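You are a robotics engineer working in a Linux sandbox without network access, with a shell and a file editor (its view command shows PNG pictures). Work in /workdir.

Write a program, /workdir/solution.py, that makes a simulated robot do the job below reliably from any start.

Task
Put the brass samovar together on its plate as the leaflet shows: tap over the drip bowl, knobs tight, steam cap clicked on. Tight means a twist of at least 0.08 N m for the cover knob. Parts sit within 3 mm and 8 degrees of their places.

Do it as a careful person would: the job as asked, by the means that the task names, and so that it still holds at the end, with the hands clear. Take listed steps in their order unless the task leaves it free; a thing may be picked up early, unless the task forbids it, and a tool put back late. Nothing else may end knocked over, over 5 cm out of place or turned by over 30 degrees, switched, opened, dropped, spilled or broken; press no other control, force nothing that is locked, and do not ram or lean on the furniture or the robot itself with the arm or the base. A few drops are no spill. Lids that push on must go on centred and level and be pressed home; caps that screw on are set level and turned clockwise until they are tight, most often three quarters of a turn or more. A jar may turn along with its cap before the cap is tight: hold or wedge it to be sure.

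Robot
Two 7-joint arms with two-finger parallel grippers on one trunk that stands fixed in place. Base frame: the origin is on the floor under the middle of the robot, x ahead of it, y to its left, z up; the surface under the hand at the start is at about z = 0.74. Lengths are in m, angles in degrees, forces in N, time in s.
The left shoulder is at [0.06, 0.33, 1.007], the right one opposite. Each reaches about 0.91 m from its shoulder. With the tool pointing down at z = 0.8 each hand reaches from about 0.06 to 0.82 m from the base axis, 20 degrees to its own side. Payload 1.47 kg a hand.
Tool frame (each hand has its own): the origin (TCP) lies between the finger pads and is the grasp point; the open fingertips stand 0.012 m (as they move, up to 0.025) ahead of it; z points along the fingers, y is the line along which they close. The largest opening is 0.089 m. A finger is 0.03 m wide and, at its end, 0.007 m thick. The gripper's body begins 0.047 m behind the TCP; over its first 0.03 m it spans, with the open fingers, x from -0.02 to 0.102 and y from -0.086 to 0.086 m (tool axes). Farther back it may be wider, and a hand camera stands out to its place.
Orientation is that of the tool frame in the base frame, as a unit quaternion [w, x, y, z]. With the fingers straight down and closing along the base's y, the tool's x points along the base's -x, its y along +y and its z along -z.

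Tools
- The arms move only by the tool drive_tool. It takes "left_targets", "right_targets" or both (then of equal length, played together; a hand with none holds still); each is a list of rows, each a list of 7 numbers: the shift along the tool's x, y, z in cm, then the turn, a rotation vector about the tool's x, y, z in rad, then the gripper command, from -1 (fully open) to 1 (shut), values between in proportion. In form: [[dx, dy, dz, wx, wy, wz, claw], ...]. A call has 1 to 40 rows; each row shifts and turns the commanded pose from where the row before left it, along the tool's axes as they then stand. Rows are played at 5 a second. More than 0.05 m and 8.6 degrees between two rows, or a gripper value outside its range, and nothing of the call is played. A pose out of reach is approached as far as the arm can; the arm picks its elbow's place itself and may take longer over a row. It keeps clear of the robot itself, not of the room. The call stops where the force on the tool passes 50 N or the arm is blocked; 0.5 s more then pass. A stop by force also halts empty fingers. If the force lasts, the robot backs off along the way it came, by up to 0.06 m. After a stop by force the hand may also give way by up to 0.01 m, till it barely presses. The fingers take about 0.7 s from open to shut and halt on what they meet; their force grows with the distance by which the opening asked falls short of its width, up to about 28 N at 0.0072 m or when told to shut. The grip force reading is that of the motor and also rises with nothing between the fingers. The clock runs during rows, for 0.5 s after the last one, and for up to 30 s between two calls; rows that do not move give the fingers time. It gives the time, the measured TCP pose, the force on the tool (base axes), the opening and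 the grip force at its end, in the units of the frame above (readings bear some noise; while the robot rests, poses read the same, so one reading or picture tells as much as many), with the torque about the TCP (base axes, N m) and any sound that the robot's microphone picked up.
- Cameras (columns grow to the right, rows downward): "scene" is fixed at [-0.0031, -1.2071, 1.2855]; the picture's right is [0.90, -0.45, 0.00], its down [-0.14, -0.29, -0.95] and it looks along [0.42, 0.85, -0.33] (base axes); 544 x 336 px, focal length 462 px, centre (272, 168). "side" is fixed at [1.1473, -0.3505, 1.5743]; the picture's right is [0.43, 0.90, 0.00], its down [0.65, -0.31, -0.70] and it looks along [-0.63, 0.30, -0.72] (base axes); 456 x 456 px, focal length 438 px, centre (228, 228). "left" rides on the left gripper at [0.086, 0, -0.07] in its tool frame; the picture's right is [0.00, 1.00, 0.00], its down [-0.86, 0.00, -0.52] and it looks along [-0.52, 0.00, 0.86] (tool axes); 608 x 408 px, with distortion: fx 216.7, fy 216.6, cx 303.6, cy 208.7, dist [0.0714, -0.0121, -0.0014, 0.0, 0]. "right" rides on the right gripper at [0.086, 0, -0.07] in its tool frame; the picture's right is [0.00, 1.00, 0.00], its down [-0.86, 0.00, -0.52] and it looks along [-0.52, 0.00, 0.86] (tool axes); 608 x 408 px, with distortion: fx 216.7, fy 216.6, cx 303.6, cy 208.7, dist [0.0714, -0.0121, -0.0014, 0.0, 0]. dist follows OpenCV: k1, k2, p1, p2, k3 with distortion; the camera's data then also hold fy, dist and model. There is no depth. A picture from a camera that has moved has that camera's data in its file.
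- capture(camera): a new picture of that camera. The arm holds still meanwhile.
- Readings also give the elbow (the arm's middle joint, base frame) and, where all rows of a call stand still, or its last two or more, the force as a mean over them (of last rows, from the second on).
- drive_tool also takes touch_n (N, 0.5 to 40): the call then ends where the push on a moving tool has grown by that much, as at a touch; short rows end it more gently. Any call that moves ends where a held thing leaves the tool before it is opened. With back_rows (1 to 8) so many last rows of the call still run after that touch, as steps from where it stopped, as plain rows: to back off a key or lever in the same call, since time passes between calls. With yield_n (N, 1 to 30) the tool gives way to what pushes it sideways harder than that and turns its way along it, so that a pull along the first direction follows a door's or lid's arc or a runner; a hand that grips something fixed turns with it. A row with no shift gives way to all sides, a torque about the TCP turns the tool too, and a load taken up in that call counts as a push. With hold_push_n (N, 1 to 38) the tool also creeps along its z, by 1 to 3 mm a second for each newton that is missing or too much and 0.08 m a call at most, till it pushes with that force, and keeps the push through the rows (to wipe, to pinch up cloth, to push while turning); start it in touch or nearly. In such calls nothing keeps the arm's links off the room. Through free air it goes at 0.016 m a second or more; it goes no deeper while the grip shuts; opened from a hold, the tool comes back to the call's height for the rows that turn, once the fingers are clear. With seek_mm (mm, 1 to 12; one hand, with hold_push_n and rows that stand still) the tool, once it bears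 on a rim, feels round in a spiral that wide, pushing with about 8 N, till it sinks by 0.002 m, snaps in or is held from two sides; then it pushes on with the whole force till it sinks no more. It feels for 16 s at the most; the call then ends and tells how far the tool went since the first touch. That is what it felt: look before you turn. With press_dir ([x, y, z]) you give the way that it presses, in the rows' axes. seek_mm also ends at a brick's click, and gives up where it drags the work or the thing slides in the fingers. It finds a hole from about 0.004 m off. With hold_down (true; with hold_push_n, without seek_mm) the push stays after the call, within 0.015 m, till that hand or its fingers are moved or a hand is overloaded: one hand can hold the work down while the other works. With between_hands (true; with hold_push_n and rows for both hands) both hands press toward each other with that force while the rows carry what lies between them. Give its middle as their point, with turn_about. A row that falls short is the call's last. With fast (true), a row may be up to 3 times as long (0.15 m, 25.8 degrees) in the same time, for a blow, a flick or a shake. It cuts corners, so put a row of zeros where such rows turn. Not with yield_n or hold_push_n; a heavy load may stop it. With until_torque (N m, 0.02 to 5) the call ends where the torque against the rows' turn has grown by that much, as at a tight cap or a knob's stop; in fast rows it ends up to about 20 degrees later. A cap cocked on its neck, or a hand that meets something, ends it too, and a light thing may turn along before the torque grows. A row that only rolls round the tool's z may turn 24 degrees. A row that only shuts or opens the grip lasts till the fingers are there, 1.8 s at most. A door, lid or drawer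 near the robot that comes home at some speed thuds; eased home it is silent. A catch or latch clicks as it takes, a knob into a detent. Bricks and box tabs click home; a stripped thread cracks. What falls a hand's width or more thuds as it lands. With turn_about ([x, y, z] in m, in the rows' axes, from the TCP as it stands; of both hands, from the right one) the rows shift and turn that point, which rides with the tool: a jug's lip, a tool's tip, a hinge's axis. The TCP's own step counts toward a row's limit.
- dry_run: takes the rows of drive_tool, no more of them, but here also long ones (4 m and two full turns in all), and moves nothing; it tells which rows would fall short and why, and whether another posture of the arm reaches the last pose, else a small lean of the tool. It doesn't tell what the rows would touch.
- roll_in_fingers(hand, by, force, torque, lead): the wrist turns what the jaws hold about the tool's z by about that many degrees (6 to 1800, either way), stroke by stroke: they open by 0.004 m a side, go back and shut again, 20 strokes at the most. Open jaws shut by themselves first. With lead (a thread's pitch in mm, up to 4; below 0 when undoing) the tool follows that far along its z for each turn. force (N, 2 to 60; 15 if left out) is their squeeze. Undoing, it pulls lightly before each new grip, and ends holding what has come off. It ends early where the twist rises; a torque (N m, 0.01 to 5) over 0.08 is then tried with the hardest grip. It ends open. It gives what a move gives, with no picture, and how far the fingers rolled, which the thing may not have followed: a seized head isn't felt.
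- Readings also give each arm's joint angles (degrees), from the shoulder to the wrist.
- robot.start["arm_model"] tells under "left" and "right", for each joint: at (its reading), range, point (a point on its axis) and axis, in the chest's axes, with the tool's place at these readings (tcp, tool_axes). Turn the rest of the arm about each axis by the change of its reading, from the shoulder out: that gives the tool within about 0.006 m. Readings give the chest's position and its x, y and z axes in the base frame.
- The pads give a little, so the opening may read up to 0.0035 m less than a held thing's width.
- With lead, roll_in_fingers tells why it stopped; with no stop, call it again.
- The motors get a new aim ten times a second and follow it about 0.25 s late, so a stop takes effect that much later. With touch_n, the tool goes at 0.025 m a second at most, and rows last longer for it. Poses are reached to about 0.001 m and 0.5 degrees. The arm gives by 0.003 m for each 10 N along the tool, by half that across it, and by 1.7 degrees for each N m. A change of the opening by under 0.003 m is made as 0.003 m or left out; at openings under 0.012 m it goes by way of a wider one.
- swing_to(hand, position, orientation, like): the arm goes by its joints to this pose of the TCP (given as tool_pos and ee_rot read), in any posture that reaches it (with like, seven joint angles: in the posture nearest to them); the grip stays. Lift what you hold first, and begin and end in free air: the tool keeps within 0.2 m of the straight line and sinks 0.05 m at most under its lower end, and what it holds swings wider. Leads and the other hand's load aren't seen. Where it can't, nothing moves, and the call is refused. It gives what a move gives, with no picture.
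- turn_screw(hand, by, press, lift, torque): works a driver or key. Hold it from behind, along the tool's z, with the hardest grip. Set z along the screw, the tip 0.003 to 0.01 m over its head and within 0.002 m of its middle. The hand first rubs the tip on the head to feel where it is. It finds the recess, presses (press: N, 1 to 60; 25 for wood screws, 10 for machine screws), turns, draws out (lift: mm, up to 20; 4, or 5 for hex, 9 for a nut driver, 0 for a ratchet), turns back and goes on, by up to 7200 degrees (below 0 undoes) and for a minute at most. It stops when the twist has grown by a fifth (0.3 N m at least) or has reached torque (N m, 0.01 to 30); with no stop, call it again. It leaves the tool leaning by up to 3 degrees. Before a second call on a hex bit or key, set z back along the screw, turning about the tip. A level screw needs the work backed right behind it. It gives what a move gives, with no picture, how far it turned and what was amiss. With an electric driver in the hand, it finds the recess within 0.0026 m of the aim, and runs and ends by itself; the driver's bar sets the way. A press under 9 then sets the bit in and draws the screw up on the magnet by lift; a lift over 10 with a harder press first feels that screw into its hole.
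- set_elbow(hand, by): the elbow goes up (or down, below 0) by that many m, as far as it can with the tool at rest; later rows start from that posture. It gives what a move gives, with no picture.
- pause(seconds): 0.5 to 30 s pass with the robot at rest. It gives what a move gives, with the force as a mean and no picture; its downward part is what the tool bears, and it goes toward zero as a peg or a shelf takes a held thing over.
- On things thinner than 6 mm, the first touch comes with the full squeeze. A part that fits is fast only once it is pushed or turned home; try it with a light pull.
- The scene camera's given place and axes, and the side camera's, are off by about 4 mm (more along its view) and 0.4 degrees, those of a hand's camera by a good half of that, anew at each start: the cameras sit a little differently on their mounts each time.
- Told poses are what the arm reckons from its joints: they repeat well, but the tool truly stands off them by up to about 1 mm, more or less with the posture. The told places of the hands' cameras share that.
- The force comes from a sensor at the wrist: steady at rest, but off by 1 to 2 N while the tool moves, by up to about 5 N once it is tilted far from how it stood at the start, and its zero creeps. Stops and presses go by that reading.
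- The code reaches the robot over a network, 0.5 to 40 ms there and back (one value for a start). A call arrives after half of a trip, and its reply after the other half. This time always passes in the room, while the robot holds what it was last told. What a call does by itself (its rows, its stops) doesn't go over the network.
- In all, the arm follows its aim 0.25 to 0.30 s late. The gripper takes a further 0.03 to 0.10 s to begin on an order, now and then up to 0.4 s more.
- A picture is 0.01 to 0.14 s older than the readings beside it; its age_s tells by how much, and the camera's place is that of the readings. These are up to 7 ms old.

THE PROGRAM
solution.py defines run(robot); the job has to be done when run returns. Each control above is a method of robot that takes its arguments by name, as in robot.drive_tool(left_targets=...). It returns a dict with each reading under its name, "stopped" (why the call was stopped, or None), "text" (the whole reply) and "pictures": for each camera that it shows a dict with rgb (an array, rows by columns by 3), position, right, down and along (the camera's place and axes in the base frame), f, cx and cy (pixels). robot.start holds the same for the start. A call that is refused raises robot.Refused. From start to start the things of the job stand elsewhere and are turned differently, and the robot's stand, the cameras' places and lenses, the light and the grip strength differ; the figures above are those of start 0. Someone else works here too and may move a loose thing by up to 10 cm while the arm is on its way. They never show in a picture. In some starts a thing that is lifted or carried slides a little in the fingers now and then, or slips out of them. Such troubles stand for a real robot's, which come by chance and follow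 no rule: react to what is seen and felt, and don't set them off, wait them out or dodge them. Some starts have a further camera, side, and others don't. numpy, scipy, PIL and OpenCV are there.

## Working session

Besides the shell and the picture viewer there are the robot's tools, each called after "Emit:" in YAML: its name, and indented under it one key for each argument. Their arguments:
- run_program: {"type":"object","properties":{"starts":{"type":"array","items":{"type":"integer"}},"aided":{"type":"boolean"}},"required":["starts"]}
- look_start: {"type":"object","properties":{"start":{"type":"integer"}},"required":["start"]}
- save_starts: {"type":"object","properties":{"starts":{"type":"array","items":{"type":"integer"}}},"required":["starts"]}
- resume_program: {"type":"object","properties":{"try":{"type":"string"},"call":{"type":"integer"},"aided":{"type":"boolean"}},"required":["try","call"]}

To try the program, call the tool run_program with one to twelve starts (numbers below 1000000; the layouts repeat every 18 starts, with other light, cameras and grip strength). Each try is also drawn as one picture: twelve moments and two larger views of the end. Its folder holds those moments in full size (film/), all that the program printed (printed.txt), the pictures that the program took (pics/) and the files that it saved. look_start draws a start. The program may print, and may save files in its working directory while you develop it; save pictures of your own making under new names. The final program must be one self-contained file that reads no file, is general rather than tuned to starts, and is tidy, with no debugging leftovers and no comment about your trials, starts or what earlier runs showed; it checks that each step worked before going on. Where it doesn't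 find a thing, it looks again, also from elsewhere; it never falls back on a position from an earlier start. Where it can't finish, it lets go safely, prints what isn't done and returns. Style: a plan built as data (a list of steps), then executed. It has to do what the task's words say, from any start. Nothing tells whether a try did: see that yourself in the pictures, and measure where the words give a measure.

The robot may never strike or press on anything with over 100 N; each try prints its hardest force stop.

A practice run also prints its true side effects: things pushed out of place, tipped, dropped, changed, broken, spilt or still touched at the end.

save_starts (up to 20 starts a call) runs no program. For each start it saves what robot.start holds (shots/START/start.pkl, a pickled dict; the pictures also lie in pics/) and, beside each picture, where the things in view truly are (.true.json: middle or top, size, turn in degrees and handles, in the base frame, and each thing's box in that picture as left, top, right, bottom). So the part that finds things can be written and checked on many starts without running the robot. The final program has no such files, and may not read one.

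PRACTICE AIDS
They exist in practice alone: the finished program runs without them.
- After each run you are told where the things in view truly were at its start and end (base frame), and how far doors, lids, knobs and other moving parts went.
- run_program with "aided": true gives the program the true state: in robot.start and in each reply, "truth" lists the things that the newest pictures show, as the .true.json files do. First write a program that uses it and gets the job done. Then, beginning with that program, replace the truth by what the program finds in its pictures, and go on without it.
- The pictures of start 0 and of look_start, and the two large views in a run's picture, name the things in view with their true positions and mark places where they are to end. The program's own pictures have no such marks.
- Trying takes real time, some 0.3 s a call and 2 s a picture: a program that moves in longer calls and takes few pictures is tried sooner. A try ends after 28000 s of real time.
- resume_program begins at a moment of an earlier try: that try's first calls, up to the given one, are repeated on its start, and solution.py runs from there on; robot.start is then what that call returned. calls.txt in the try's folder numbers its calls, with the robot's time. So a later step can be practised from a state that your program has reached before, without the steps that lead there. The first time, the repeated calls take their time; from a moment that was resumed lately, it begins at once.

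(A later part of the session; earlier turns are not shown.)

```bash
cd /workdir; cat src/f_finding.py src/g_arm.py
```

```text
# ---------------------------------------------------------------- fitting and finding things in pictures

def edge_spacing(thing, view):
    return max(2 * view.pixel_size(thing.middle), thing.kind.shape.radius / 45)


def seen_edges(thing, view, others, which=slice(None)):
    """The thing's edges that this view shows: points and directions in the base frame."""
    points, ways = thing.kind.shape.edges(apply(inverse(thing.at), view.eye[:3, 3]), edge_spacing(thing, view), which)
    points, ways = apply(thing.at, points), ways @ thing.at[:3, :3].T
    keep = np.linalg.norm(np.cross(ways, unit(points - view.eye[:3, 3])), axis=1) > 0.3
    keep[keep] = view.sees(points[keep], [t for t in others if t.name != thing.name])
    return points[keep], ways[keep]


def fit(beliefs, views, others=(), reaches=(6, 4, 3, 2)):
    """Move the things (the keys of beliefs) so that their edges meet those in the views."""
    things = list(beliefs)
    others = [*things, *[t for t in others if t not in beliefs]]
    first_view, first_depth = 6 * len(things), 6 * len(things) + 3 * len(views)
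    depths = [np.linalg.norm(t.middle - v.eye[:3, 3]) * 0.0002 / t.kind.shape.radius for t in things for v in views]
    prior = 3 * np.linalg.inv(block_diag(*beliefs.values(), np.eye(3 * len(views)) * 0.0006 ** 2, np.diag(depths) ** 2))
    drift = np.zeros(len(prior))
    for reach in reaches:
        rows = []
        for (i, thing), (j, view) in product(enumerate(things), enumerate(views)):
            points, ways = seen_edges(thing, view, others)
            if len(points) < 4:
                continue
            ray, depth = unit(thing.middle - view.eye[:3, 3]), first_depth + i * len(views) + j
            own = slice(first_view + 3 * j, first_view + 3 * j + 3)
            pixels, normals, slopes = view.edge_frames(points + drift[own] + ray * drift[depth], ways)
            block = np.zeros((len(points), len(prior)))
            block[:, 6 * i:6 * i + 6] = np.c_[slopes, np.cross(points - thing.middle, slopes)]
            block[:, own], block[:, depth] = slopes, slopes @ ray
            rows.append((block, *view.edge_peaks(pixels, normals, reach)))
        if not rows:
            return
        change = solve_edges(*map(np.concatenate, zip(*rows)), prior, drift, reach / 2)[0]
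        drift += change
        for i, thing in enumerate(things):
            thing.at = shift(change[6 * i:6 * i + 3]) @ spin(change[6 * i + 3:6 * i + 6], thing.middle) @ thing.at


def evidence(thing, views, others=(), which=slice(None)):
    """How much of the thing's edges the views bear out, and how much of them they should show (in metres)."""
    back, borne, due = inverse(thing.at), 0, 0
    for view in views:
        points, ways = seen_edges(thing, view, others, which)
        weights = thing.kind.shape.boldness(apply(back, points), ways @ thing.at[:3, :3], apply(back, view.eye[:3, 3]))
        weights *= edge_spacing(thing, view)
        borne, due = borne + view.agreement(*view.normals(points, ways), 0) @ weights, due + weights.sum()
    return borne, due


def likeness(thing, views, others=()):
    """How well the views bear the thing out where it is taken to be: about 0.6 if it is there, 0.1 if not."""
    borne, due = evidence(thing, views, others)
    return borne / max(due, thing.kind.shape.radius * np.clip(4 * len(views), 4, 12))


def spin_about_axis(thing, views, others):
    """Turn a thing with a round body about its axis to where its other solids show best."""
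    def gain(at):
        borne, due = evidence(Thing(thing.name, thing.kind, at), views, others, slice(thing.kind.body, None))
        return borne - 0.15 * due

    for angles in (range(0, 360, 5), range(-3, 4)):
        thing.at = max((thing.at @ turn(Z, angle) for angle in angles), key=gain)


def best_views(views, point, count, others=()):
    """The nearest views that show this point."""
    showing = [v for v in views if v.sees(point + 0.008 * np.r_[np.eye(3), -np.eye(3)], others).mean() > 0.6]
    return sorted(showing, key=lambda v: v.pixel_size(point) * (2 - unit(point - v.eye[:3, 3]) @ v.eye[:3, 2]))[:count]


def scan(kind, views, spot, floors, reach, step=None, rests=None):
    """Poses of a thing near a spot, on these floors and in each of its rests, by how well its outline shows."""
    rests, step = kind.rests if rests is None else rests, step or max(0.002, kind.shape.radius / 12)
    lifts = -apply_each(rests, kind.skin - kind.shape.middle)[..., 2].min(1)
    line = np.arange(-round(reach / step), round(reach / step) + 1) * step
    offsets = np.array([(x, y, z - floors[0]) for x in line for y in line for z in floors if np.hypot(x, y) < reach + step / 2])
    middles = np.c_[np.tile(spot[:2], (len(rests), 1)), floors[0] + lifts]
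    total, count = np.zeros((len(rests), len(offsets))), np.full((len(rests), len(offsets)), 25.0)
    for view in views:
        centre = middles.mean(0)
        blur = int(np.clip(round(0.6 * step / view.pixel_size(centre)), 1, 4))
        moves = (view.project(centre + offsets) - view.project(centre)).astype(np.float32)
        numbers = np.argmax(np.einsum('nji,nj->ni', rests[:, :3, :3], view.eye[:3, 3] - middles) @ COMPASS.T, 1)
        for k, number in enumerate(numbers):
            points, ways = kind.outline(number)
            R = rests[k, :3, :3]
            pixels, normals = view.normals((points - kind.shape.middle) @ R.T + middles[k], ways @ R.T)
            shown = view.shows(pixels)
            total[k] += view.agreement(pixels[shown].astype(np.float32) + moves[:, None], normals[shown], blur).sum(1)
            count[k] += shown.sum()
    scores = total / count
    best = scores.argmax(1)
    return sorted(((scores[k, b], shift(middles[k] + offsets[b]) @ rests[k] @ shift(-kind.shape.middle))
                   for k, b in enumerate(best)), key=lambda found: -found[0])


def coverage(thing, views, others=()):
    """How well the thing's silhouette coincides with what shows its colours nearby, from 0 to 1."""
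    shape, back = thing.kind.shape, inverse(thing.at)
    grid = np.array([(a, b, 0) for a in range(-12, 13) for b in range(-12, 13) if a * a + b * b < 150]) * shape.radius / 8
    others = [t for t in others if t.kind.cue != 'wood']
    both, either, whole = 0, 0, [20]
    for view in views:
        eye = view.eye[:3, 3]
        points = apply(align(Z, thing.middle - eye), grid) + thing.middle
        points += unit(points - eye) * shape.radius
        inside, seen = shape.hides(apply(back, points), apply(back, eye)), view.sees(points, others)
        whole.append(inside.sum())
        points, inside = points[seen], inside[seen]
        colours = {solid.colour for solid in shape.solids}
        tint = np.max([sample(view.tint(colour), view.project(points)) for colour in colours], 0) / 100
        both, either = both + tint[inside].sum(), either + inside.sum() + tint[~inside].sum()
    return both / max(either, max(whole) * np.clip(0.7 * len(views), 1, 2.5))


def cue_maps(kind, views, points, others):
    """At each of these places (..., 3), how much of the kind's cue the views agree to see, apart from known things."""
    total, weight = np.zeros(points.shape[:-1]), np.full(points.shape[:-1], 5.0)
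    for view in views:
        cue, free = view.tint(kind.cue) / np.float32(100), view.free.copy()
        if kind.shape.radius < 0.055:
            cue = (0.4 + 0.6 * cue) * view.bustle / 100
        for thing in others:
            for solid in thing.kind.shape.solids[thing.kind.cue == 'wood':]:
                fill_hull(free, view.project(apply(thing.at, solid.corners)), 4)
        pixels = view.project(points)
        share = sample(free, pixels) * np.linalg.norm(points - view.eye[:3, 3], axis=-1) ** -3
        total, weight = total + share * np.sqrt(sample(cue, pixels) + 0.01), weight + share
    return (total / weight) ** 2


def spots(kind, views, low, high, others, count):
    """The likeliest places for a thing of this kind between two corners."""
    step = max(0.002, kind.shape.radius / 10)
    own = np.concatenate([solid.corners for solid in kind.shape.solids if solid.colour == kind.cue])
    heights = {round(apply(rest, own)[:, 2].mean() - apply(rest, kind.skin)[:, 2].min(), 2) for rest in kind.rests}
    axes = np.arange(low[0], high[0], step), np.arange(low[1], high[1], step), np.array([*heights]) + (low[2] + high[2]) / 2
    points = np.stack(np.meshgrid(*axes, indexing='ij'), -1)
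    seen, size = cue_maps(kind, views, points, others), np.ptp(own, axis=0)[:2].mean() / step / 3.5 * np.array([1, 1, 0])
    strength = (ndimage.gaussian_filter(seen, size) - 0.5 * ndimage.gaussian_filter(seen, 2.5 * size)).max(2)
    found, places = [], points[:, :, 0]
    while len(found) < count and strength.max() > 0.04:
        found.append(places[np.unravel_index(strength.argmax(), strength.shape)])
        strength[np.linalg.norm(places - found[-1], axis=2) < max(0.013, 0.8 * kind.shape.radius)] = 0
    return found


def squared_up(thing):
    """The thing's pose set exactly upright or on its side where it nearly is, and whether that was so."""
    axis = thing.at[:3, 2]
    if axis[2] > 0.995:
        return align(axis, Z, thing.middle) @ thing.at, True
    if abs(axis[2]) < 0.1 and not thing.kind.turns:
        return align(axis, axis * (1, 1, 0), thing.middle) @ thing.at, True
    return thing.at, False


def refine(thing, views, room):
    """Fit a loose thing to the views, at first freely and then as it rests on what is below it."""
    others = room.known(thing)
    fit({thing: belief(0.01, 15)}, views, others)
    thing.at, square = squared_up(thing)
    drop = room.drop(thing)
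    resting = abs(drop) < 0.005
    thing.at = shift(-Z * drop * resting) @ thing.at
    fit({thing: belief((0.003, 0.003, 0.0003 if resting else 0.003), (0.5, 0.5, 5) if square and resting else 4)},
        views, others, (3, 2, 2))


def merit(thing, views, room):
    """How sure it is that a loose thing lies just there: over 0.5 if so."""
    others = room.known(thing)
    misfit = max(abs(room.drop(thing)) - 0.003, 0)
    return 0.7 * likeness(thing, views, others) + 0.5 * coverage(thing, views, others) - min(30 * misfit, 0.3)


def distinct(found, kind, count):
    """The best few of these pairs of score and pose that differ from each other."""
    reach = kind.shape.radius
    marks = kind.shape.middle + reach * np.array([Z, -Z, X * (kind.turns == 1)])
    chosen = []
    for score, at in sorted(found, key=lambda pair: -pair[0]):
        if all(np.linalg.norm(apply(at - other, marks), axis=1).max() > 0.7 * reach for _, other in chosen):
            chosen.append((score, at))
        if len(chosen) == count:
            break
    return chosen


def identify(thing, views, places, room, reach):
    """The merit of the best pose for a loose thing near one of these places, and that pose."""
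    kind, others, found = thing.kind.core, room.known(thing), []
    for place in places:
        found += distinct(scan(kind, best_views(views, place, 4, others), place, room.floors(place, reach), reach), kind, 5)
    trials = [(score, Thing(thing.name, kind, at)) for score, at in distinct(found, kind, 14)]
    found = [(score + merit(trial, best_views(views, trial.middle, 3), room) / 2, trial.at) for score, trial in trials]
    trials = [Thing(thing.name, kind, at) for _, at in distinct(found, kind, 3 if kind.shape.radius > 0.033 else 5)]
    merits = []
    for trial in trials:
        refine(trial, best_views(views, trial.middle, 5, others), room)
        merits.append(merit(trial, best_views(views, trial.middle, 5), room))
    best = Thing(thing.name, thing.kind, trials[np.argmax(merits)].at)
    if thing.kind.body:
        seeing = best_views(views, best.middle, 5, others)
        spin_about_axis(best, seeing[:3], others)
        refine(best, seeing, room)
    return max(merits), best.at


def search(thing, views, room, low, high):
    """The best pose for a loose thing between two corners, and its merit."""
    radius = thing.kind.core.shape.radius
    places = spots(thing.kind.core, views, low, high, room.known(thing), 5 if radius > 0.055 else 18)
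    return identify(thing, views, places, room, max(0.012, 0.8 * radius)) if places else (0, None)


def search_fixture(thing, views, low, high, yaws, others=()):
    """Find a thing that stands upright at a known height between two corners; its likeness."""
    kind, found = thing.kind, []
    rests = np.array([turn(Z, yaw) for yaw in yaws])
    for x, y in product(*[np.arange(a + 0.025, b + 0.025, 0.05) for a, b in zip(low[:2], high[:2])]):
        found += scan(kind, views, np.array([x, y]), [low[2]], 0.036, 0.006, rests)[:1]
    trials = [Thing(thing.name, kind, at) for _, at in sorted(found, key=lambda pair: -pair[0])[:4]]
    for trial in trials:
        fit({trial: belief((0.01, 0.01, 0.0003), (0.05, 0.05, 4))}, views, others, (8, 6, 4, 3, 2))
    thing.at = max(trials, key=lambda trial: likeness(trial, views, others)).at
    return likeness(thing, views, others)
# ---------------------------------------------------------------- moving one arm

JOINT_EFFORT = np.array([2, 2, 2, 2, 2, 2, 1]) / 400


class Link:
    """The robot and its latest readings."""

    def __init__(self, robot):
        self.robot = robot
        self.readings = robot.start

    def call(self, control, **arguments):
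        try:
            self.readings = getattr(self.robot, control)(**arguments)
        except self.robot.Refused as refusal:
            raise Setback(f'{control} was refused: {refusal}') from None
        return self.readings


class Arm:
    """One arm with its hand and camera, and the thing that it holds (load)."""

    def __init__(self, link, room, side):
        self.link, self.room, self.side = link, room, side
        start = link.readings
        self.chain = Chain(start['arm_model'][side], pose(np.transpose(start['chest axes']), start['chest position']))
        self.shoulder = self.chain.points[1]
        self.outward = np.sign(self.shoulder[1])
        self.other = None
        self.claw = -1.0
        self.load = self.in_hand = None
        self.camera = Camera(MOUNT)
        self.rest = self.joints

    def reading(self, name):
        return np.array(self.link.readings[f'{self.side}_{name}'], float)

    @property
    def tool(self):
        return pose(Rotation.from_quat(self.reading('ee_rot'), scalar_first=True).as_matrix(), self.reading('tool_pos'))

    @property
    def joints(self):
        return self.reading('joint angles')

    @property
    def gap(self):
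        return round(float(self.reading('finger_gap')), 3)

    # ---- what it takes up room with

    def hand_and_load(self):
        hand = hand_balls(self.gap)
        if self.load is None:
            return hand
        skin = apply(self.in_hand, self.load.kind.skin)
        return np.r_[hand, np.c_[skin, np.zeros(len(skin))]]

    def body(self, joints=None):
        """All its balls in the base frame."""
        tools, limbs = self.chain.limbs((self.joints if joints is None else joints)[None])
        hand = self.hand_and_load()
        return np.r_[self.column(), np.c_[limbs[0], Chain.LIMB_RADII], np.c_[apply(tools[0], hand[:, :3]), hand[:, 3]]]

    def column(self):
        return np.array([(*self.shoulder - Z * drop, 0.08) for drop in (0.08, 0.16, 0.24)])

    def limb_clearance(self, joints, others, skip=()):
        """How far the arm's links keep from the room, and they and the hand's bulk from the robot itself."""
        tools, limbs = self.chain.limbs(joints)
        hand = apply_each(tools, HAND_BULK[:, :3])
        own = np.linalg.norm(hand[:, :, None] - limbs[:, None, :10], axis=-1) - HAND_BULK[:, 3:] - Chain.LIMB_RADII[:10]
        middles, radii = np.concatenate([limbs, hand], 1), np.r_[Chain.LIMB_RADII, HAND_BULK[:, 3]]
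        return np.minimum.reduce([self.room.clearance(limbs[:, 3:], radii[3:13], [self.load, *skip]), own.min((1, 2)),
                                  ball_clearance(middles[:, 9:], radii[9:], self.column()),
                                  ball_clearance(limbs, radii[:13], others)])

    def clearance(self, joints):
        """The least distance of the whole arm and its load from the room, itself and the other arm."""
        hand, others = self.hand_and_load(), self.other.body()
        middles = apply_each(self.chain.forward(joints)[0], hand[:, :3])
        return np.minimum.reduce([self.limb_clearance(joints, others), ball_clearance(middles, hand[:, 3], others),
                                  self.room.clearance(middles, hand[:, 3], [self.load, self.other.load])])

    # ---- long moves, by the joints

    def waypoints(self, ends, count, rng):
        """Postures that a way between two postures may lead over: mostly higher and nearer to the shoulder."""
        tools = self.chain.forward(ends)[0]
        raised, joints = [], ends
        for height in (0.04, 0.09, 0.15, 0.22, 0.3):
            targets = tools.copy()
            targets[:, :3, 3] += height * (Z + 2 * height * unit((self.shoulder - tools[:, :3, 3]) * (1, 1, 0)))
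            joints, good = self.chain.follow(joints, targets)
            raised += list(joints[good])
        raised += [end - np.eye(7)[1] * back for end in ends for back in (15, 35)]
        mixed = ends[0] + rng.uniform(0, 1, (count, 1)) * (ends[1] - ends[0])
        mixed += rng.uniform(0, 0.7, (count, 1)) * (Chain.EASY - mixed) * (0, 1, 1, 1, 1, 1, 0)
        mixed += rng.normal(0, 14, (count, 7)) - np.eye(7)[1] * rng.uniform(0, 40, (count, 1))
        found = np.clip(np.r_[raised, mixed], self.chain.low + 10, self.chain.high - 10)
        return found[self.clearance(found) > 0.025]

    def stretch(self, a, b):
        """Postures on the straight way from a to b, close enough for nothing to slip between them."""
        return np.linspace(a, b, int(abs(b - a) @ (0.7, 0.7, 0.5, 0.5, 0.3, 0.3, 0.15) / 1.1) + 3)

    def route(self, goal):
        """The corners of a free way to the goal posture, or None."""
        nodes, rng = np.array([self.joints, goal]), np.random.default_rng(1)
        wanted = self.clearance(nodes)
        wanted = np.minimum(wanted - 0.3 * abs(wanted), 0.022)
        tilts = self.load_tilts(nodes)
        free = {}

        def passable(i, j):
            if (i, j) not in free:
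                way = self.stretch(nodes[i], nodes[j])
                tips = self.chain.forward(way)[0]
                need = np.minimum(0.022, (wanted + 0.1 * distance(tips[:, None], ends)).min(1))
                free[i, j] = self.load_tilts(way).max() < tilts.max() + 25 and np.all(self.clearance(way) > need - 1e-3)
            return free[i, j]

        ends = self.chain.forward(nodes)[0]
        for count in (0, 12, 30, 60):
            if count:
                nodes = np.r_[nodes, self.waypoints(nodes[:2], count, rng)]
            costs = cdist(nodes, nodes, 'euclidean', w=(2, 2, 1, 1, 0.5, 0.5, 0.25)) + 40
            for _ in range(2 * count + 1):
                for (i, j), good in free.items():
                    costs[i, j] *= good
                before = dijkstra(costs, indices=0, return_predecessors=True)[1]
                if before[1] < 0:
                    break
                way = [1]
                while way[0]:
                    way.insert(0, before[way[0]])
                if all(passable(i, j) for i, j in zip(way, way[1:])):
                    return nodes[way[1:]]
        return None

    def load_tilts(self, joints):
        if self.load is None:
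            return np.zeros(len(joints))
        return np.degrees(np.arccos(np.clip((self.chain.forward(joints)[0] @ self.in_hand)[:, 2, 2], -1, 1)))

    def swing(self, goal):
        """Go straight in joint space, in legs that bend and sag little."""
        if abs(goal - self.joints).max() < 1:
            return
        way = np.linspace(self.joints, goal, 21)
        tools = self.chain.forward(way)[0]
        places = tools[:, :3, 3]
        bend = np.linalg.norm(places - np.linspace(places[0], places[-1], 21), axis=1).max()
        if bend > 0.15 or places[:, 2].min() < places[[0, -1], 2].min() - 0.035:
            self.swing(way[10])
            self.swing(goal)
            return
        orientation = Rotation.from_matrix(tools[-1, :3, :3]).as_quat(scalar_first=True)
        reply = self.link.call('swing_to', hand=self.side, position=places[-1].tolist(),
                               orientation=orientation.tolist(), like=goal.tolist())
        self.carry()
        if reply['stopped']:
            raise Setback(f"the {self.side} arm was stopped: {reply['stopped']}")

    def reach_any(self, joints, costs, margin=0.02):
        """Travel to the cheapest of these postures that keeps clear and has a free way to it; its number, or None."""
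        order = np.argsort(costs + self.chain.strain(joints) + self.effort(joints))
        tries = 4
        for batch in np.array_split(order, len(order) // 60 + 1):
            for number in batch[self.clearance(joints[batch]) > margin] if len(batch) else ():
                corners = self.route(joints[number])
                if corners is not None:
                    for corner in corners:
                        self.swing(corner)
                    return number
                tries -= 1
                if not tries:
                    return None
        return None

    def effort(self, joints):
        return abs(joints - self.joints) @ JOINT_EFFORT

    # ---- short moves, along straight lines

    def drive(self, poses, **options):
        """Lead the tool through these poses; the reply of the last call."""
        steps = inverse(np.r_[[self.tool], poses[:-1]]) @ poses
        rows = np.c_[100 * steps[:, :3, 3], rotation_vector(steps), np.full(len(steps), self.claw)].tolist()
        for first in range(0, len(rows), 40):
            reply = self.link.call('drive_tool', **{f'{self.side}_targets': rows[first:first + 40]}, **options)
            self.carry()
            if reply['stopped']:
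                break
        return reply

    def glide(self, target, step=0.015, **options):
        count = max(distance(self.tool, target) / step, angle_between(self.tool, target) / 6)
        return self.drive(between(self.tool, target, int(count) + 1), **options)

    def settle(self, target, step=0.015):
        """Glide to the target and take up what error is left."""
        for _ in range(3):
            if distance(self.tool, target) < 0.0003 and angle_between(self.tool, target) < 0.25:
                return
            reply = self.glide(target, step)
            if reply['stopped']:
                raise Setback(f"the {self.side} hand was stopped: {reply['stopped']}")
        if distance(self.tool, target) > 0.002:
            raise Setback(f'the {self.side} hand fell short')

    def set_gap(self, gap):
        """Drive the fingers to this opening; 0 grips."""
        self.claw = float(np.clip(1 - 2 * gap / OPEN, -1, 1))
        self.link.call('drive_tool', **{f'{self.side}_targets': [[0, 0, 0, 0, 0, 0, self.claw]]})

    def carry(self):
        if self.load is not None:
            self.load.at = self.tool @ self.in_hand

    # ---- its camera

    def picture(self):
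        return self.link.robot.capture(camera=self.side)['pictures'][self.side]

    def fingers(self):
        pad = shift(0, self.gap / 2, fingertip(self.gap))
        return [Thing('finger', KINDS['pad'], self.tool @ turn(Z, angle) @ pad) for angle in (0, 180)]

    def bulk(self):
        """Its balls without those of the fingers and the load."""
        body = self.body()
        return body[body[:, 3] > 0.005]

    def view(self, picture=None):
        view = View(picture or self.picture(), self.camera, self.tool)
        mask_hand(view, self.gap)
        view.fingers, view.balls = self.other.fingers(), self.other.bulk()
        return view

    def aimed(self, eye, target, up):
        """The tool pose that puts the camera at eye, with target a little above the picture's middle."""
        along = unit(np.subtract(target, eye))
        return frame(-np.asarray(up), along, eye) @ turn(X, -15) @ inverse(self.camera.mount)

    def look_at(self, points, reach, elevations, unlike=(), through=()):
        """A view of these points from about this far, from another side than the views in unlike; None if there is none."""
        middle = points.mean(0)
        things = [t for t in self.room.known() if t not in through] + self.other.fingers()
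        bulk, targets, costs = self.other.bulk(), [], []
        for elevation, azimuth in product(elevations, range(0, 360, 20)):
            way = apply(turn(Z, azimuth) @ turn(Y, -elevation), X)
            shown = in_sight(middle + reach * way, points, things, bulk).mean()
            alike = max([abs(way @ unit(view.eye[:3, 3] - middle)) for view in unlike], default=0)
            if shown > 0.25:
                for roll, farther in product(range(0, 360, 45), (1, 1.35)):
                    targets.append(self.aimed(middle + farther * reach * way, middle, apply(turn(way, roll), Z)))
                    costs.append(10 * (1 - shown) + 6 * alike ** 2 + 5 * (farther - 1) + abs(elevation - elevations[0]) / 20)
        if not targets:
            return None
        joints, which = self.chain.solve(np.array(targets), 2)
        return self.view() if self.reach_any(joints, np.array(costs)[which]) is not None else None
```

```bash
cd /workdir; cat src/h_holds.py src/i_survey.py; for f in dev/lib.py dev/vis.py dev/ov.py dev/p1.py dev/e6.py dev/build.sh dev/data.py dev/d5.py; do echo "## $f"; cat $f; done; ls runs runs/008_start3
```

```text
# ---------------------------------------------------------------- ways to take hold of a part

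@dataclass(eq=False)
class Hold:
    """The pads on two sides of a centre in the part, closing along across (millimetres and degrees).
    depths: from the fingertips back to the centre; offsets: from the pads' middle line to the centre;
    leans: of the tool about across, 0 being from above; azimuths: turns of all this about the part's z."""
    centre: tuple
    width: float
    depths: tuple
    leans: range = range(-90, 91, 15)
    offsets: tuple = (0,)
    azimuths: range = (0,)
    across: tuple = (0, 1, 0)
    play: float = 5
    cost: float = 0

    @property
    def gap(self):
        return min((self.width + 2 * self.play) * MM, OPEN)

    @cache
    def grips(self, kind):
        """The tool poses (part frame) that leave the part room between the open fingers, and their costs."""
        tools, costs = [], []
        sides = (1, -1) if kind.turns == 1 else (1,)
        for azimuth, lean, side, depth, offset in product(self.azimuths, self.leans, sides, self.depths, self.offsets):
            pads = frame(side * np.array(self.across), apply(turn(self.across, lean), -Z), np.array(self.centre) * MM)
            tools.append(turn(Z, azimuth) @ pads @ shift(-offset * MM, 0, depth * MM - fingertip(self.width * MM)))
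            costs.append(self.cost + (lean / 45) ** 2 + abs(depth - self.depths[0]) / 6 + (offset / 10) ** 2)
        tools, hand = np.array(tools), hand_balls(round(self.gap, 3))
        clear = (kind.shape.distance(apply_each(tools, hand[:, :3])) - hand[:, 3]).min(1) > 0.0008
        return tools[clear], np.array(costs)[clear]


HALF_ROUND = range(0, 180, 15)
HOLDS = {
    'foot': [Hold((0, 0, 49), 54, (12,), play=7)],
    'bowl': [Hold((0, 0, 27), 72, (10, 6), play=7)],
    'tank': [Hold((0, 57.4, 125), 5, (28, 17), range(-10, 11, 10), azimuths=range(0, 360, 15), play=7)],
    'handle': [Hold((20.7, 0, 26.6), 50, (7, 4.5, 2.5), range(-180, 180, 5), (0, -6, 6, -11, 11), play=4)],
    'lever': [Hold((0, 0, 39), 5.4, (8, 3), offsets=(0, -8, 8), across=(1, 0, 0), play=3.5)],
    'tube': [Hold((0, 0, height), 40, (12,), cost=cost) for height, cost in ((118, 0), (130, 1))],
    'cover': [Hold((0, 0, 18), 49.4, (5.5, 3, 0), range(-30, 31, 10), (0, -8, 8), HALF_ROUND)],
    'cap': [Hold((0, 0, 10), 17, (6, 3), offsets=(0, -5, 5, -9, 9), play=4)],
    'knob': [Hold((0, 0, 21), 21, (8, 5, 2), offsets=(0, -5, 5, -9, 9), play=4)],
    'crown': [Hold((0, 0, 29.5), 60, (9, 5), play=6)],
    'pot': [Hold((0, 0, 63.5), 51.2, (4, 1), range(-30, 31, 10), (0, -8, 8), HALF_ROUND),
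            Hold((0, 0, 34), 82.6, (8,), range(-75, 76, 15), azimuths=(-30, -15, 0, 15, 30), across=(1, 0, 0), cost=2)],
    'lid': [Hold((0, 0, 25), 14.6, (7, 4), offsets=(0, -7, 7)), Hold((0, 0, 8.5), 48, (5, 2), cost=2)]}

BACK = 0.05


@dataclass
class Stations:
    """Places where one arm can take or leave a part: for each the grip's number, the part's pose, the postures
    drawn back from the part and lifted with it, and a cost."""
    grip: np.ndarray
    at: np.ndarray
    back: np.ndarray
    lifted: np.ndarray
    cost: np.ndarray


def roomy_grips(room, thing, at, grips, hold, lift):
    """The grips that leave room to come in open, to close and to lift: numbers, part poses, clearances."""
    if not thing.kind.turns and 1 < tilt_of(at) < 179:
        at = frame(np.cross(Z, at[:3, 2]), at[:3, 2], at[:3, 3])
    ats = at @ thing.kind.symmetries
    numbers, ats = np.repeat(np.arange(len(grips)), len(ats)), np.tile(ats, (len(grips), 1, 1))
    least = np.full(len(ats), 0.005)
    closed = [(hold.width * MM, 0, height) for height in np.linspace(0, lift, 4)]
    for gap, back, height in closed + [(hold.gap, back, 0) for back in (0, 0.012, 0.03, BACK)]:
        tools = shift(Z * height) @ ats @ grips[numbers] @ shift(0, 0, -back)
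        least = np.minimum(least, room.hand_room(tools, gap, [thing]))
        numbers, ats, least = (values[least > 0.0009] for values in (numbers, ats, least))
    return numbers, ats, least


def stations(arm, thing, grips, roomy, lift):
    """Those of the roomy grips at which this arm keeps clear and moves well, while the other one rests."""
    numbers, ats, least = roomy
    tools = ats @ grips[numbers]
    near = np.flatnonzero(np.linalg.norm(tools[:, :3, 3] - 0.2 * tools[:, :3, 2] - arm.shoulder, axis=1) < 0.8)
    if not len(near):
        return Stations(*[near] * 5)
    joints, which = arm.chain.solve(tools[near], 3)
    which = near[which]
    back, good = arm.chain.follow(joints, tools[which] @ shift(0, 0, -BACK))
    lifted, liftable = arm.chain.follow(joints, shift(Z * lift) @ tools[which])
    good &= liftable & (np.maximum(abs(back - joints), abs(lifted - joints)).max(1, initial=0) < 35)
    resting = arm.other.body(arm.other.rest)
    for postures in (joints, back):
        good[good] = arm.limb_clearance(postures[good], resting, [thing]) > 0.015
    which = which[good]
    return Stations(numbers[which], ats[which], back[good], lifted[good],
                    arm.chain.strain(joints[good]) + 0.003 / least[which])


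@dataclass
class Transfer:
    """How one arm takes a part so that it can leave it as wanted."""
    cost: float
    arm: Arm
    hold: Hold
    grip: np.ndarray
    at: np.ndarray
    back: np.ndarray


def transfers(arms, thing, goal, lift):
    """Ways to take a thing from where it lies to the goal pose, the cheapest first."""
    found = []
    for hold in HOLDS[thing.kind.name]:
        grips, costs = hold.grips(thing.kind)
        leaving = roomy_grips(arms[0].room, thing, goal, grips, hold, lift)
        usable = np.unique(leaving[0])
        numbers, ats, least = roomy_grips(arms[0].room, thing, thing.at, grips[usable], hold, 0.04)
        taking = usable[numbers], ats, least
        for arm in arms:
            takes = stations(arm, thing, grips, taking, 0.04)
            leaves = stations(arm, thing, grips, [values[np.isin(leaving[0], takes.grip)] for values in leaving], lift)
            for number in np.unique(leaves.grip):
                i, j = np.flatnonzero(takes.grip == number), np.flatnonzero(leaves.grip == number)
                onward = cdist(takes.lifted[i], leaves.lifted[j], 'cityblock', w=JOINT_EFFORT) + leaves.cost[j]
                total = costs[number] + takes.cost[i] + onward.min(1) + arm.effort(takes.back[i]) / 2
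                found += [Transfer(total[k], arm, hold, grips[number], takes.at[i[k]], takes.back[i[k]])
                          for k in np.argsort(total)[:3]]
    return sorted(found, key=lambda transfer: transfer.cost)
# ---------------------------------------------------------------- knowing where things are

# The parts in the order in which they are looked for: the big ones first.
LOOSE = ('tank', 'pot', 'tube', 'cover', 'foot', 'bowl', 'crown', 'lid', 'handle', 'handle', 'lever', 'knob', 'knob', 'cap')

# Where the cameras go for the survey, from the board's middle: eye x, target x, y to the arm's side, height.
SURVEY = ((-0.13, -0.09, 0.37, 0.3), (-0.13, -0.09, 0.12, 0.3), (-0.02, 0.07, 0.12, 0.3), (0.04, 0.22, 0.12, 0.34),
          (0.04, 0.22, 0.37, 0.34), (-0.02, 0.07, 0.37, 0.3))


class Bench:
    """Both arms, the room, and the means to find things in it."""

    def __init__(self, robot):
        self.link, self.room = Link(robot), Room()
        self.arms = left, right = [Arm(self.link, self.room, side) for side in ('left', 'right')]
        left.other, right.other = right, left
        self.board, self.leaflet, self.plate = (Thing(name, KINDS[name]) for name in ('board', 'leaflet', 'plate'))
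        self.loose = [Thing(f'{name} {LOOSE[:k].count(name) + 1}', KINDS[name]) for k, name in enumerate(LOOSE)]
        self.room.things = [self.board, self.leaflet, self.plate, *self.loose]

    def point(self, arm, eye, target):
        """Bring the arm's camera to eye, looking at target; whether that could be done."""
        rolls = np.array([0, 10, -10, 25, -25, 50, -50])
        joints, which = arm.chain.solve(np.array([arm.aimed(eye, target, apply(turn(Z, roll), X)) for roll in rolls]), 10)
        return arm.reach_any(joints, abs(rolls[which]) / 10) is not None

    def park(self, arm):
        if arm.reach_any(arm.rest[None], np.zeros(1), 0.01) is None:
            raise Setback(f'no free way for the {arm.side} arm to its rest')

    def set_up(self):
        """Raise the arms, calibrate their cameras, and find the plate, the board and the leaflet."""
        views = []
        for arm in self.arms[::-1]:
            pictures = [self.link.robot.start['pictures'][arm.side]]
            if self.point(arm, (0.36, 0.3 * arm.outward, 1.2), (0.55, 0.2 * arm.outward, 0.75)):
                pictures.append(arm.picture())
            arm.camera.mount = calibrate_mount(pictures)
            views += [arm.view(picture) for picture in pictures[1:]]
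        top = self.room.table + 0.012
        if search_fixture(self.plate, views, (0.38, -0.2, top), (0.76, 0.24), (-8, 0, 8)) < 0.35:
            raise Setback('the plate was not found')
        self.board.at = self.plate.at @ shift(-0.05, 0, 0)
        fit({self.board: belief((0.005, 0.005, 0.0003), (0.02, 0.02, 1))}, views, (), (8, 5, 3, 2))
        middle = self.board.at[:3, 3]
        self.room.counter = middle[1] + 0.6
        for view in views:
            wood = apply(self.board.at, np.array(list(product(np.linspace(-0.16, 0.16, 12), np.linspace(-0.4, 0.4, 30), [0]))))
            view.camera.wood = np.median(sample(view.rgb, view.project(wood[view.sees(wood)])), 0)
        search_fixture(self.leaflet, views, middle + (0.24, -0.35, -0.012), middle + (0.42, -0.16, 0), range(-15, 16, 5))
        return views

    def sweep(self):
        """Views of the whole work place; the arms end at rest."""
        views, middle = [], self.board.at[:3, 3]
        for arm in self.arms[::-1]:
            for eye, target, side, height in SURVEY:
                y = side * arm.outward
                if self.point(arm, middle + (eye, y, height), middle + (target, y, 0)):
                    views.append(arm.view())
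            if self.point(arm, (0.3, 0.38 * arm.outward, 1.25), middle + (0.05, 0.1 * arm.outward, 0)):
                arm.rest = arm.joints
                views.append(arm.view())
        return views

    def bounds(self):
        return self.board.at[:3, 3] + (-0.2, -0.56, -0.012), self.board.at[:3, 3] + (0.42, 0.57, 0)
## dev/lib.py
import glob,os,sys,json,pickle,time
os.environ.setdefault('OPENBLAS_NUM_THREADS','1')
for _f in sorted(glob.glob('/workdir/src/*.py')):
    exec(compile(open(_f).read(),_f,'exec'))
from vis import load,save,tile
def quat_pose(p,q): return pose(Rotation.from_quat([q[1],q[2],q[3],q[0]]).as_matrix(),p)
def camera_pose(picture):
    axes = np.array([picture['right'], picture['down'], picture['along']]).T
    return pose(Rotation.from_matrix(axes).as_matrix(), picture['position'])


## dev/vis.py
import numpy as np, cv2, json
from PIL import Image
def load(path):
    d = json.load(open(path.replace('.png', '.json')))
    d = {k: (np.array(v) if isinstance(v, list) else v) for k, v in d.items()}
    d['rgb'] = np.array(Image.open(path).convert('RGB'))
    return d
def project(c, P):
    P = np.asarray(P, float) - c['position']
    z = P @ c['along']; x = P @ c['right'] / z; y = P @ c['down'] / z
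    if 'dist' in c:
        k1, k2, p1, p2, k3 = c['dist']
        r2 = np.minimum(x * x + y * y, 4.0); g = 1 + k1 * r2 + k2 * r2 ** 2 + k3 * r2 ** 3
        x, y = x * g + 2 * p1 * x * y + p2 * (r2 + 2 * x * x), y * g + p1 * (r2 + 2 * y * y) + 2 * p2 * x * y
    return np.stack([c['f'] * x + c['cx'], c.get('fy', c['f']) * y + c['cy']], -1)
def ortho(c, o, u, v, w, h, res):
    j, i = np.meshgrid(np.arange(w) - w / 2, np.arange(h) - h / 2)
    P = np.array(o) + j[..., None] * res * np.array(u) + i[..., None] * res * np.array(v)
    uv = project(c, P).astype(np.float32)
    return cv2.remap(c['rgb'], uv[..., 0] - .5, uv[..., 1] - .5, cv2.INTER_CUBIC)
def save(im, name):
    Image.fromarray(im).save('/workdir/v/' + name + '.png')
def tile(ims, n):
    h = max(i.shape[0] for i in ims); w = max(i.shape[1] for i in ims)
    out = np.zeros((h * ((len(ims) + n - 1) // n), w * n, 3), np.uint8)
    for k, i in enumerate(ims):
        out[k // n * h:k // n * h + i.shape[0], k % n * w:k % n * w + i.shape[1]] = i
    return out
## dev/ov.py
from data import *
NAMES={'keyhole plate':'plate','samovar foot':'foot','drip bowl':'bowl','samovar tank':'tank','tap lever':'lever','fire tube':'tube','tank cover':'cover','side handle':'handle','chimney crown':'crown','little teapot':'pot','little teapot top':'lid','cover knob':'knob','steam cap':'cap','samovar parts board':'board','samovar leaflet':'leaflet'}
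def overlay(t,v,n=200,margin=1.2,dots=True,others=(),c=None,r=None):
    c=t.middle if c is None else c; r=t.kind.shape.radius*margin if r is None else r
    d=unit(c-v.eye[:3,3]); u=unit(np.cross(d,-v.eye[:3,1])); w=np.cross(u,d)
    F=pose(np.array([u,w,-d]).T,c); res=r*2/n
    im=plane(v,F,n,n,res,0)
    if dots:
      for t in [t]+list(others):
        pts,_=t.kind.shape.edges(apply(inverse(t.at),v.eye[:3,3]),res*4); pts=apply(t.at,pts); pts=pts[v.sees(pts,[o for o in others if o is not t])] if len(others) else pts; q=apply(inverse(F),pts); D=np.linalg.norm(c-v.eye[:3,3])
        q=q[:,:2]*(D/(D-q[:,2]))[:,None]/res*[1,-1]+n/2
        for a,b in q.astype(int):
            if 0<=a<n-1 and 0<=b<n-1: im[b:b+1+(n>250),a:a+1+(n>250)]=(0,60,255) if t.kind.shape.solids[0].colour in('brass','copper') and t.kind.name!='handle' else (255,0,0)
    return im
RUNS=[f'007_start{i}' for i in(0,1,2,5,12,13,14,17)]
class Fake:
    Refused=KeyError
    def __init__(s,n): s.start=pickle.load(open(f'../shots/{n%18}/start.pkl','rb'))
def unpack(D,B):
    V=[]
    for d in D:
        v=View.__new__(View); v.__dict__.update(d); a=B.arms[d['hand']=='right']; a.camera.__dict__.update(d['camera']); v.camera=a.camera
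        v.fingers=[Thing('finger',KINDS['pad'],f) for f in d['fingers']]; V.append(v)
    return V
def bench(run):
    n=int(run.split('start')[1]); B=Bench(Fake(n)); D,ats,rests,rd=pickle.load(open(f'../runs/{run}/survey.pkl','rb'))
    for t,a in zip(B.room.things,ats): t.at=a
    for a,r in zip(B.arms,rests): a.rest=r
    B.link.readings=rd; B.room.clutter=0; B.room.counter=B.board.at[1,3]+.6
    return B,unpack(D,B)
def layout(n):
    run=[r for r in sorted(os.listdir('../runs')) if r[:3] in('007','008') and r.endswith(f'start{n}') and os.path.exists(f'../runs/{r}/poses.pkl')][-1]
    B=Bench(Fake(n)); P=pickle.load(open(f'../runs/{run}/poses.pkl','rb'))
    for k,a in P: [t for t in B.room.things if t.kind.name==k and t.at is None][0].at=a
    B.room.clutter=0; B.room.counter=B.board.at[1,3]+.6; m=B.board.at[:3,3]; B.link.readings=dict(B.link.readings)
    for a in B.arms:
        q,w=a.chain.solve(a.aimed((0.3,0.38*a.outward,1.25),m+(0.05,0.1*a.outward,0),X)[None],10); a.rest=q[np.argmin(a.chain.strain(q))]
        B.link.readings[a.side+'_joint angles']=a.rest
    return B
## dev/p1.py
from ov import *
import sys
ST=[('foot','plate',placed(0,0,3.6),12),('bowl','plate',placed(-110,0,3.6),12),('tank','foot',placed(0,0,38),20),
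('lever','tank',placed(-89,0,48),18),('handle','tank',placed(0,65.5,84.5)@turn(Z,90),30),('handle','tank',placed(0,-65.5,84.5)@turn(Z,-90),30),
('tube','tank',placed(0,0,14),120),('cover','tank',placed(0,0,120),45),('cap','cover',placed(-43.3,0,9.5),16),('knob','cover',placed(0,46.5,9.3),19),('knob','cover',placed(0,-46.5,9.3),19),
('crown','tube',placed(0,0,128),20),('pot','crown',placed(0,0,26),18),('lid','pot',placed(0,0,61),15)]
if __name__=='__main__':
  for n in map(int,sys.argv[1].split(',')):
    B=layout(n); done={'plate':B.plate}; left=list(B.loose); line=f'{n}:'; t0=time.time()
    for k,on,off,lift in ST:
        goal=done[on].at@off; best=[]
        for t in [t for t in left if t.kind.name==k]:
            f=transfers(B.arms,t,goal,lift*MM); best.append((f[0].cost if f else 99,t,f))
        c,t,f=min(best,key=lambda b:b[0])
        if f:
            p=f[0]; line+=f' {k}:{p.arm.side[0]}{c:.0f}({180-tilt_of(p.at@p.grip):.0f},{180-tilt_of(goal@p.grip):.0f})' if c>11 or len(sys.argv)>2 else ''
        else: line+=f' {k}:NONE(tilt{tilt_of(t.at):.0f} {t.middle[0]:.2f},{t.middle[1]:.2f} z{t.middle[2]:.3f})'
        t.at=goal; left.remove(t); done[k]=t
    print(line,f't{time.time()-t0:.0f}',flush=True)
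## dev/e6.py
import pickle,time
def run(robot):
    B=Bench(robot); t0=time.time()
    V=B.set_up(); V+=B.sweep(); B.room.clutter=0
    tr=robot.capture(camera='scene').get('truth')
    pickle.dump((V if 0 else [dict(v.__dict__,camera=v.camera.__dict__,fingers=[f.at for f in v.fingers],grains={},tints={},hand=[a.side for a in B.arms if a.camera is v.camera][0]) for v in V],[t.at for t in B.room.things],[a.rest for a in B.arms],{k:v for k,v in B.link.readings.items() if k!='pictures'}),open('survey.pkl','wb'))
    print('clock',B.link.readings['clock'],time.time()-t0)
## dev/build.sh
#!/bin/bash
# usage: build.sh [extra files]; concatenates src and the extras into solution.py
cd /workdir; out=solution.py; : > $out
for f in src/*.py "$@"; do cat $f >> $out; printf '\n\n' >> $out; done
python3 -c "import ast;ast.parse(open('/workdir/solution.py').read())"
## dev/data.py
from lib import *
def run_views(run):
    fs=sorted(f for f in glob.glob(f'../runs/{run}/pics/*.png') if '/000_' not in f)
    log=pickle.load(open(f'../runs/{run}/log.pkl','rb'))
    V=[]
    for h in('left','right'):
        items=[(f,l) for f,l in zip(fs,log) if l[2]==h]
        if not items: continue
        pics=[dict(l[6],rgb=load(f)['rgb']) for f,l in items]
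        told=[inverse(quat_pose(l[3],l[4]))@camera_pose(p) for p,(f,l) in zip(pics,items)]
        tm=pose(Rotation.from_matrix([t[:3,:3] for t in told]).mean().as_matrix(),np.mean([t[:3,3] for t in told],0))
        op=[p for p,(f,l) in zip(pics,items) if len(l)<8 or l[7][h+'_finger_gap']>.088]
        mount,sup=calibrate_mount(op[:12])
        for p,(f,l) in zip(pics,items):
            tool=camera_pose(p)@inverse(tm)
            v=View(p,tool@mount); v.tool=tool; v.name=l[0]; v.hand=h; v.mount=mount; v.q=l[5]; v.log=l; v.told=tm
            v.free[240:]=0
            V.append(v)
    return V
def truth(s):
    th={}
    for f in sorted(glob.glob(f'../shots/{s}/pics/*.true.json')):
        for t in json.load(open(f))['things']: th[(t['name'],tuple(t['centre']))]=t
    return list(th.values())
def plane(v,T,w,h,res,grid=0.01):
    j,i=np.meshgrid(np.arange(w)-w/2+.5,np.arange(h)-h/2+.5)
    P=apply(T,np.stack([j*res,-i*res,0*j],-1))
    uv=v.project(P).astype(np.float32)-.5
    im=cv2.remap((255*(v.rgb/255.)**.7).astype(np.uint8),uv[...,0],uv[...,1],cv2.INTER_CUBIC)
    if grid:
        for k in range(-100,100):
            a=int(round(w/2+k*grid/res)); b=int(round(h/2+k*grid/res)); col=(255,0,0) if k%5 else (0,0,255)
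            if 0<=a<w: im[::(4 if k else 1),a]=col
            if 0<=b<h: im[b,::(4 if k else 1)]=col
    return im
def cached(run):
    f=f'/workdir/dev/cache_{run}.pkl'
    if not os.path.exists(f): pickle.dump([v.__dict__ for v in run_views(run)],open(f,'wb'))
    out=[]
    for d in pickle.load(open(f,'rb')):
        v=View.__new__(View); v.__dict__.update(d); out.append(v)
    return out
def survey(run):
    log,things=pickle.load(open(f'../runs/{run}/log.pkl','rb')); V=[]
    for h in('left','right'):
        L=[l for l in log if l['side']==h]
        cam=Camera(calibrate_mount([l['pic'] for l in L[:2]]))
        for l in L:
            v=View(l['pic'],cam,l['tool']); mask_hand(v,OPEN); v.tag=l['tag']; v.hand=h; V.append(v)
    return V,things
## dev/d5.py
from ov import *
import sys
for n in map(int,sys.argv[2].split(',')):
    run=f'{sys.argv[1]}_start{n}'; B,V=bench(run); th=truth(n%18); t0=time.time(); line=f'{n}:'
    for x in B.loose:
        k=x.kind.name; m,x.at=search(x,V,B.room,*B.bounds())
        if x.at is None: line+=f' {k} NONE |'; continue
        t=min([t for t in th if NAMES.get(t['name'])==k],key=lambda t:np.linalg.norm(x.middle-t['centre']))
        e=np.linalg.norm(x.middle-t['centre'])*1000; dt=tilt_of(x.at)-t['tilt']
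        line+=f" {k} {m:.2f}"+(f" !{e:.1f}mm {dt:.0f}d" if e>2.5 or abs(dt)>5 else '')
    pickle.dump([(t.kind.name,t.at) for t in B.room.things if t.at is not None],open(f'../runs/{run}/poses.pkl','wb')); print(line,f't{time.time()-t0:.0f}',flush=True)
runs:
002_start2
003_start0
004_start0
004_start14
005_start0
006_start0
007_start0
007_start1
007_start12
007_start13
007_start14
007_start17
007_start2
007_start3
007_start5
008_start10
008_start11
008_start15
008_start16
008_start3
008_start4
008_start6
008_start7
008_start8
008_start9

runs/008_start3:
calls.txt
film
film.png
pics
poses.pkl
printed.txt
solution.py
survey.pkl
```

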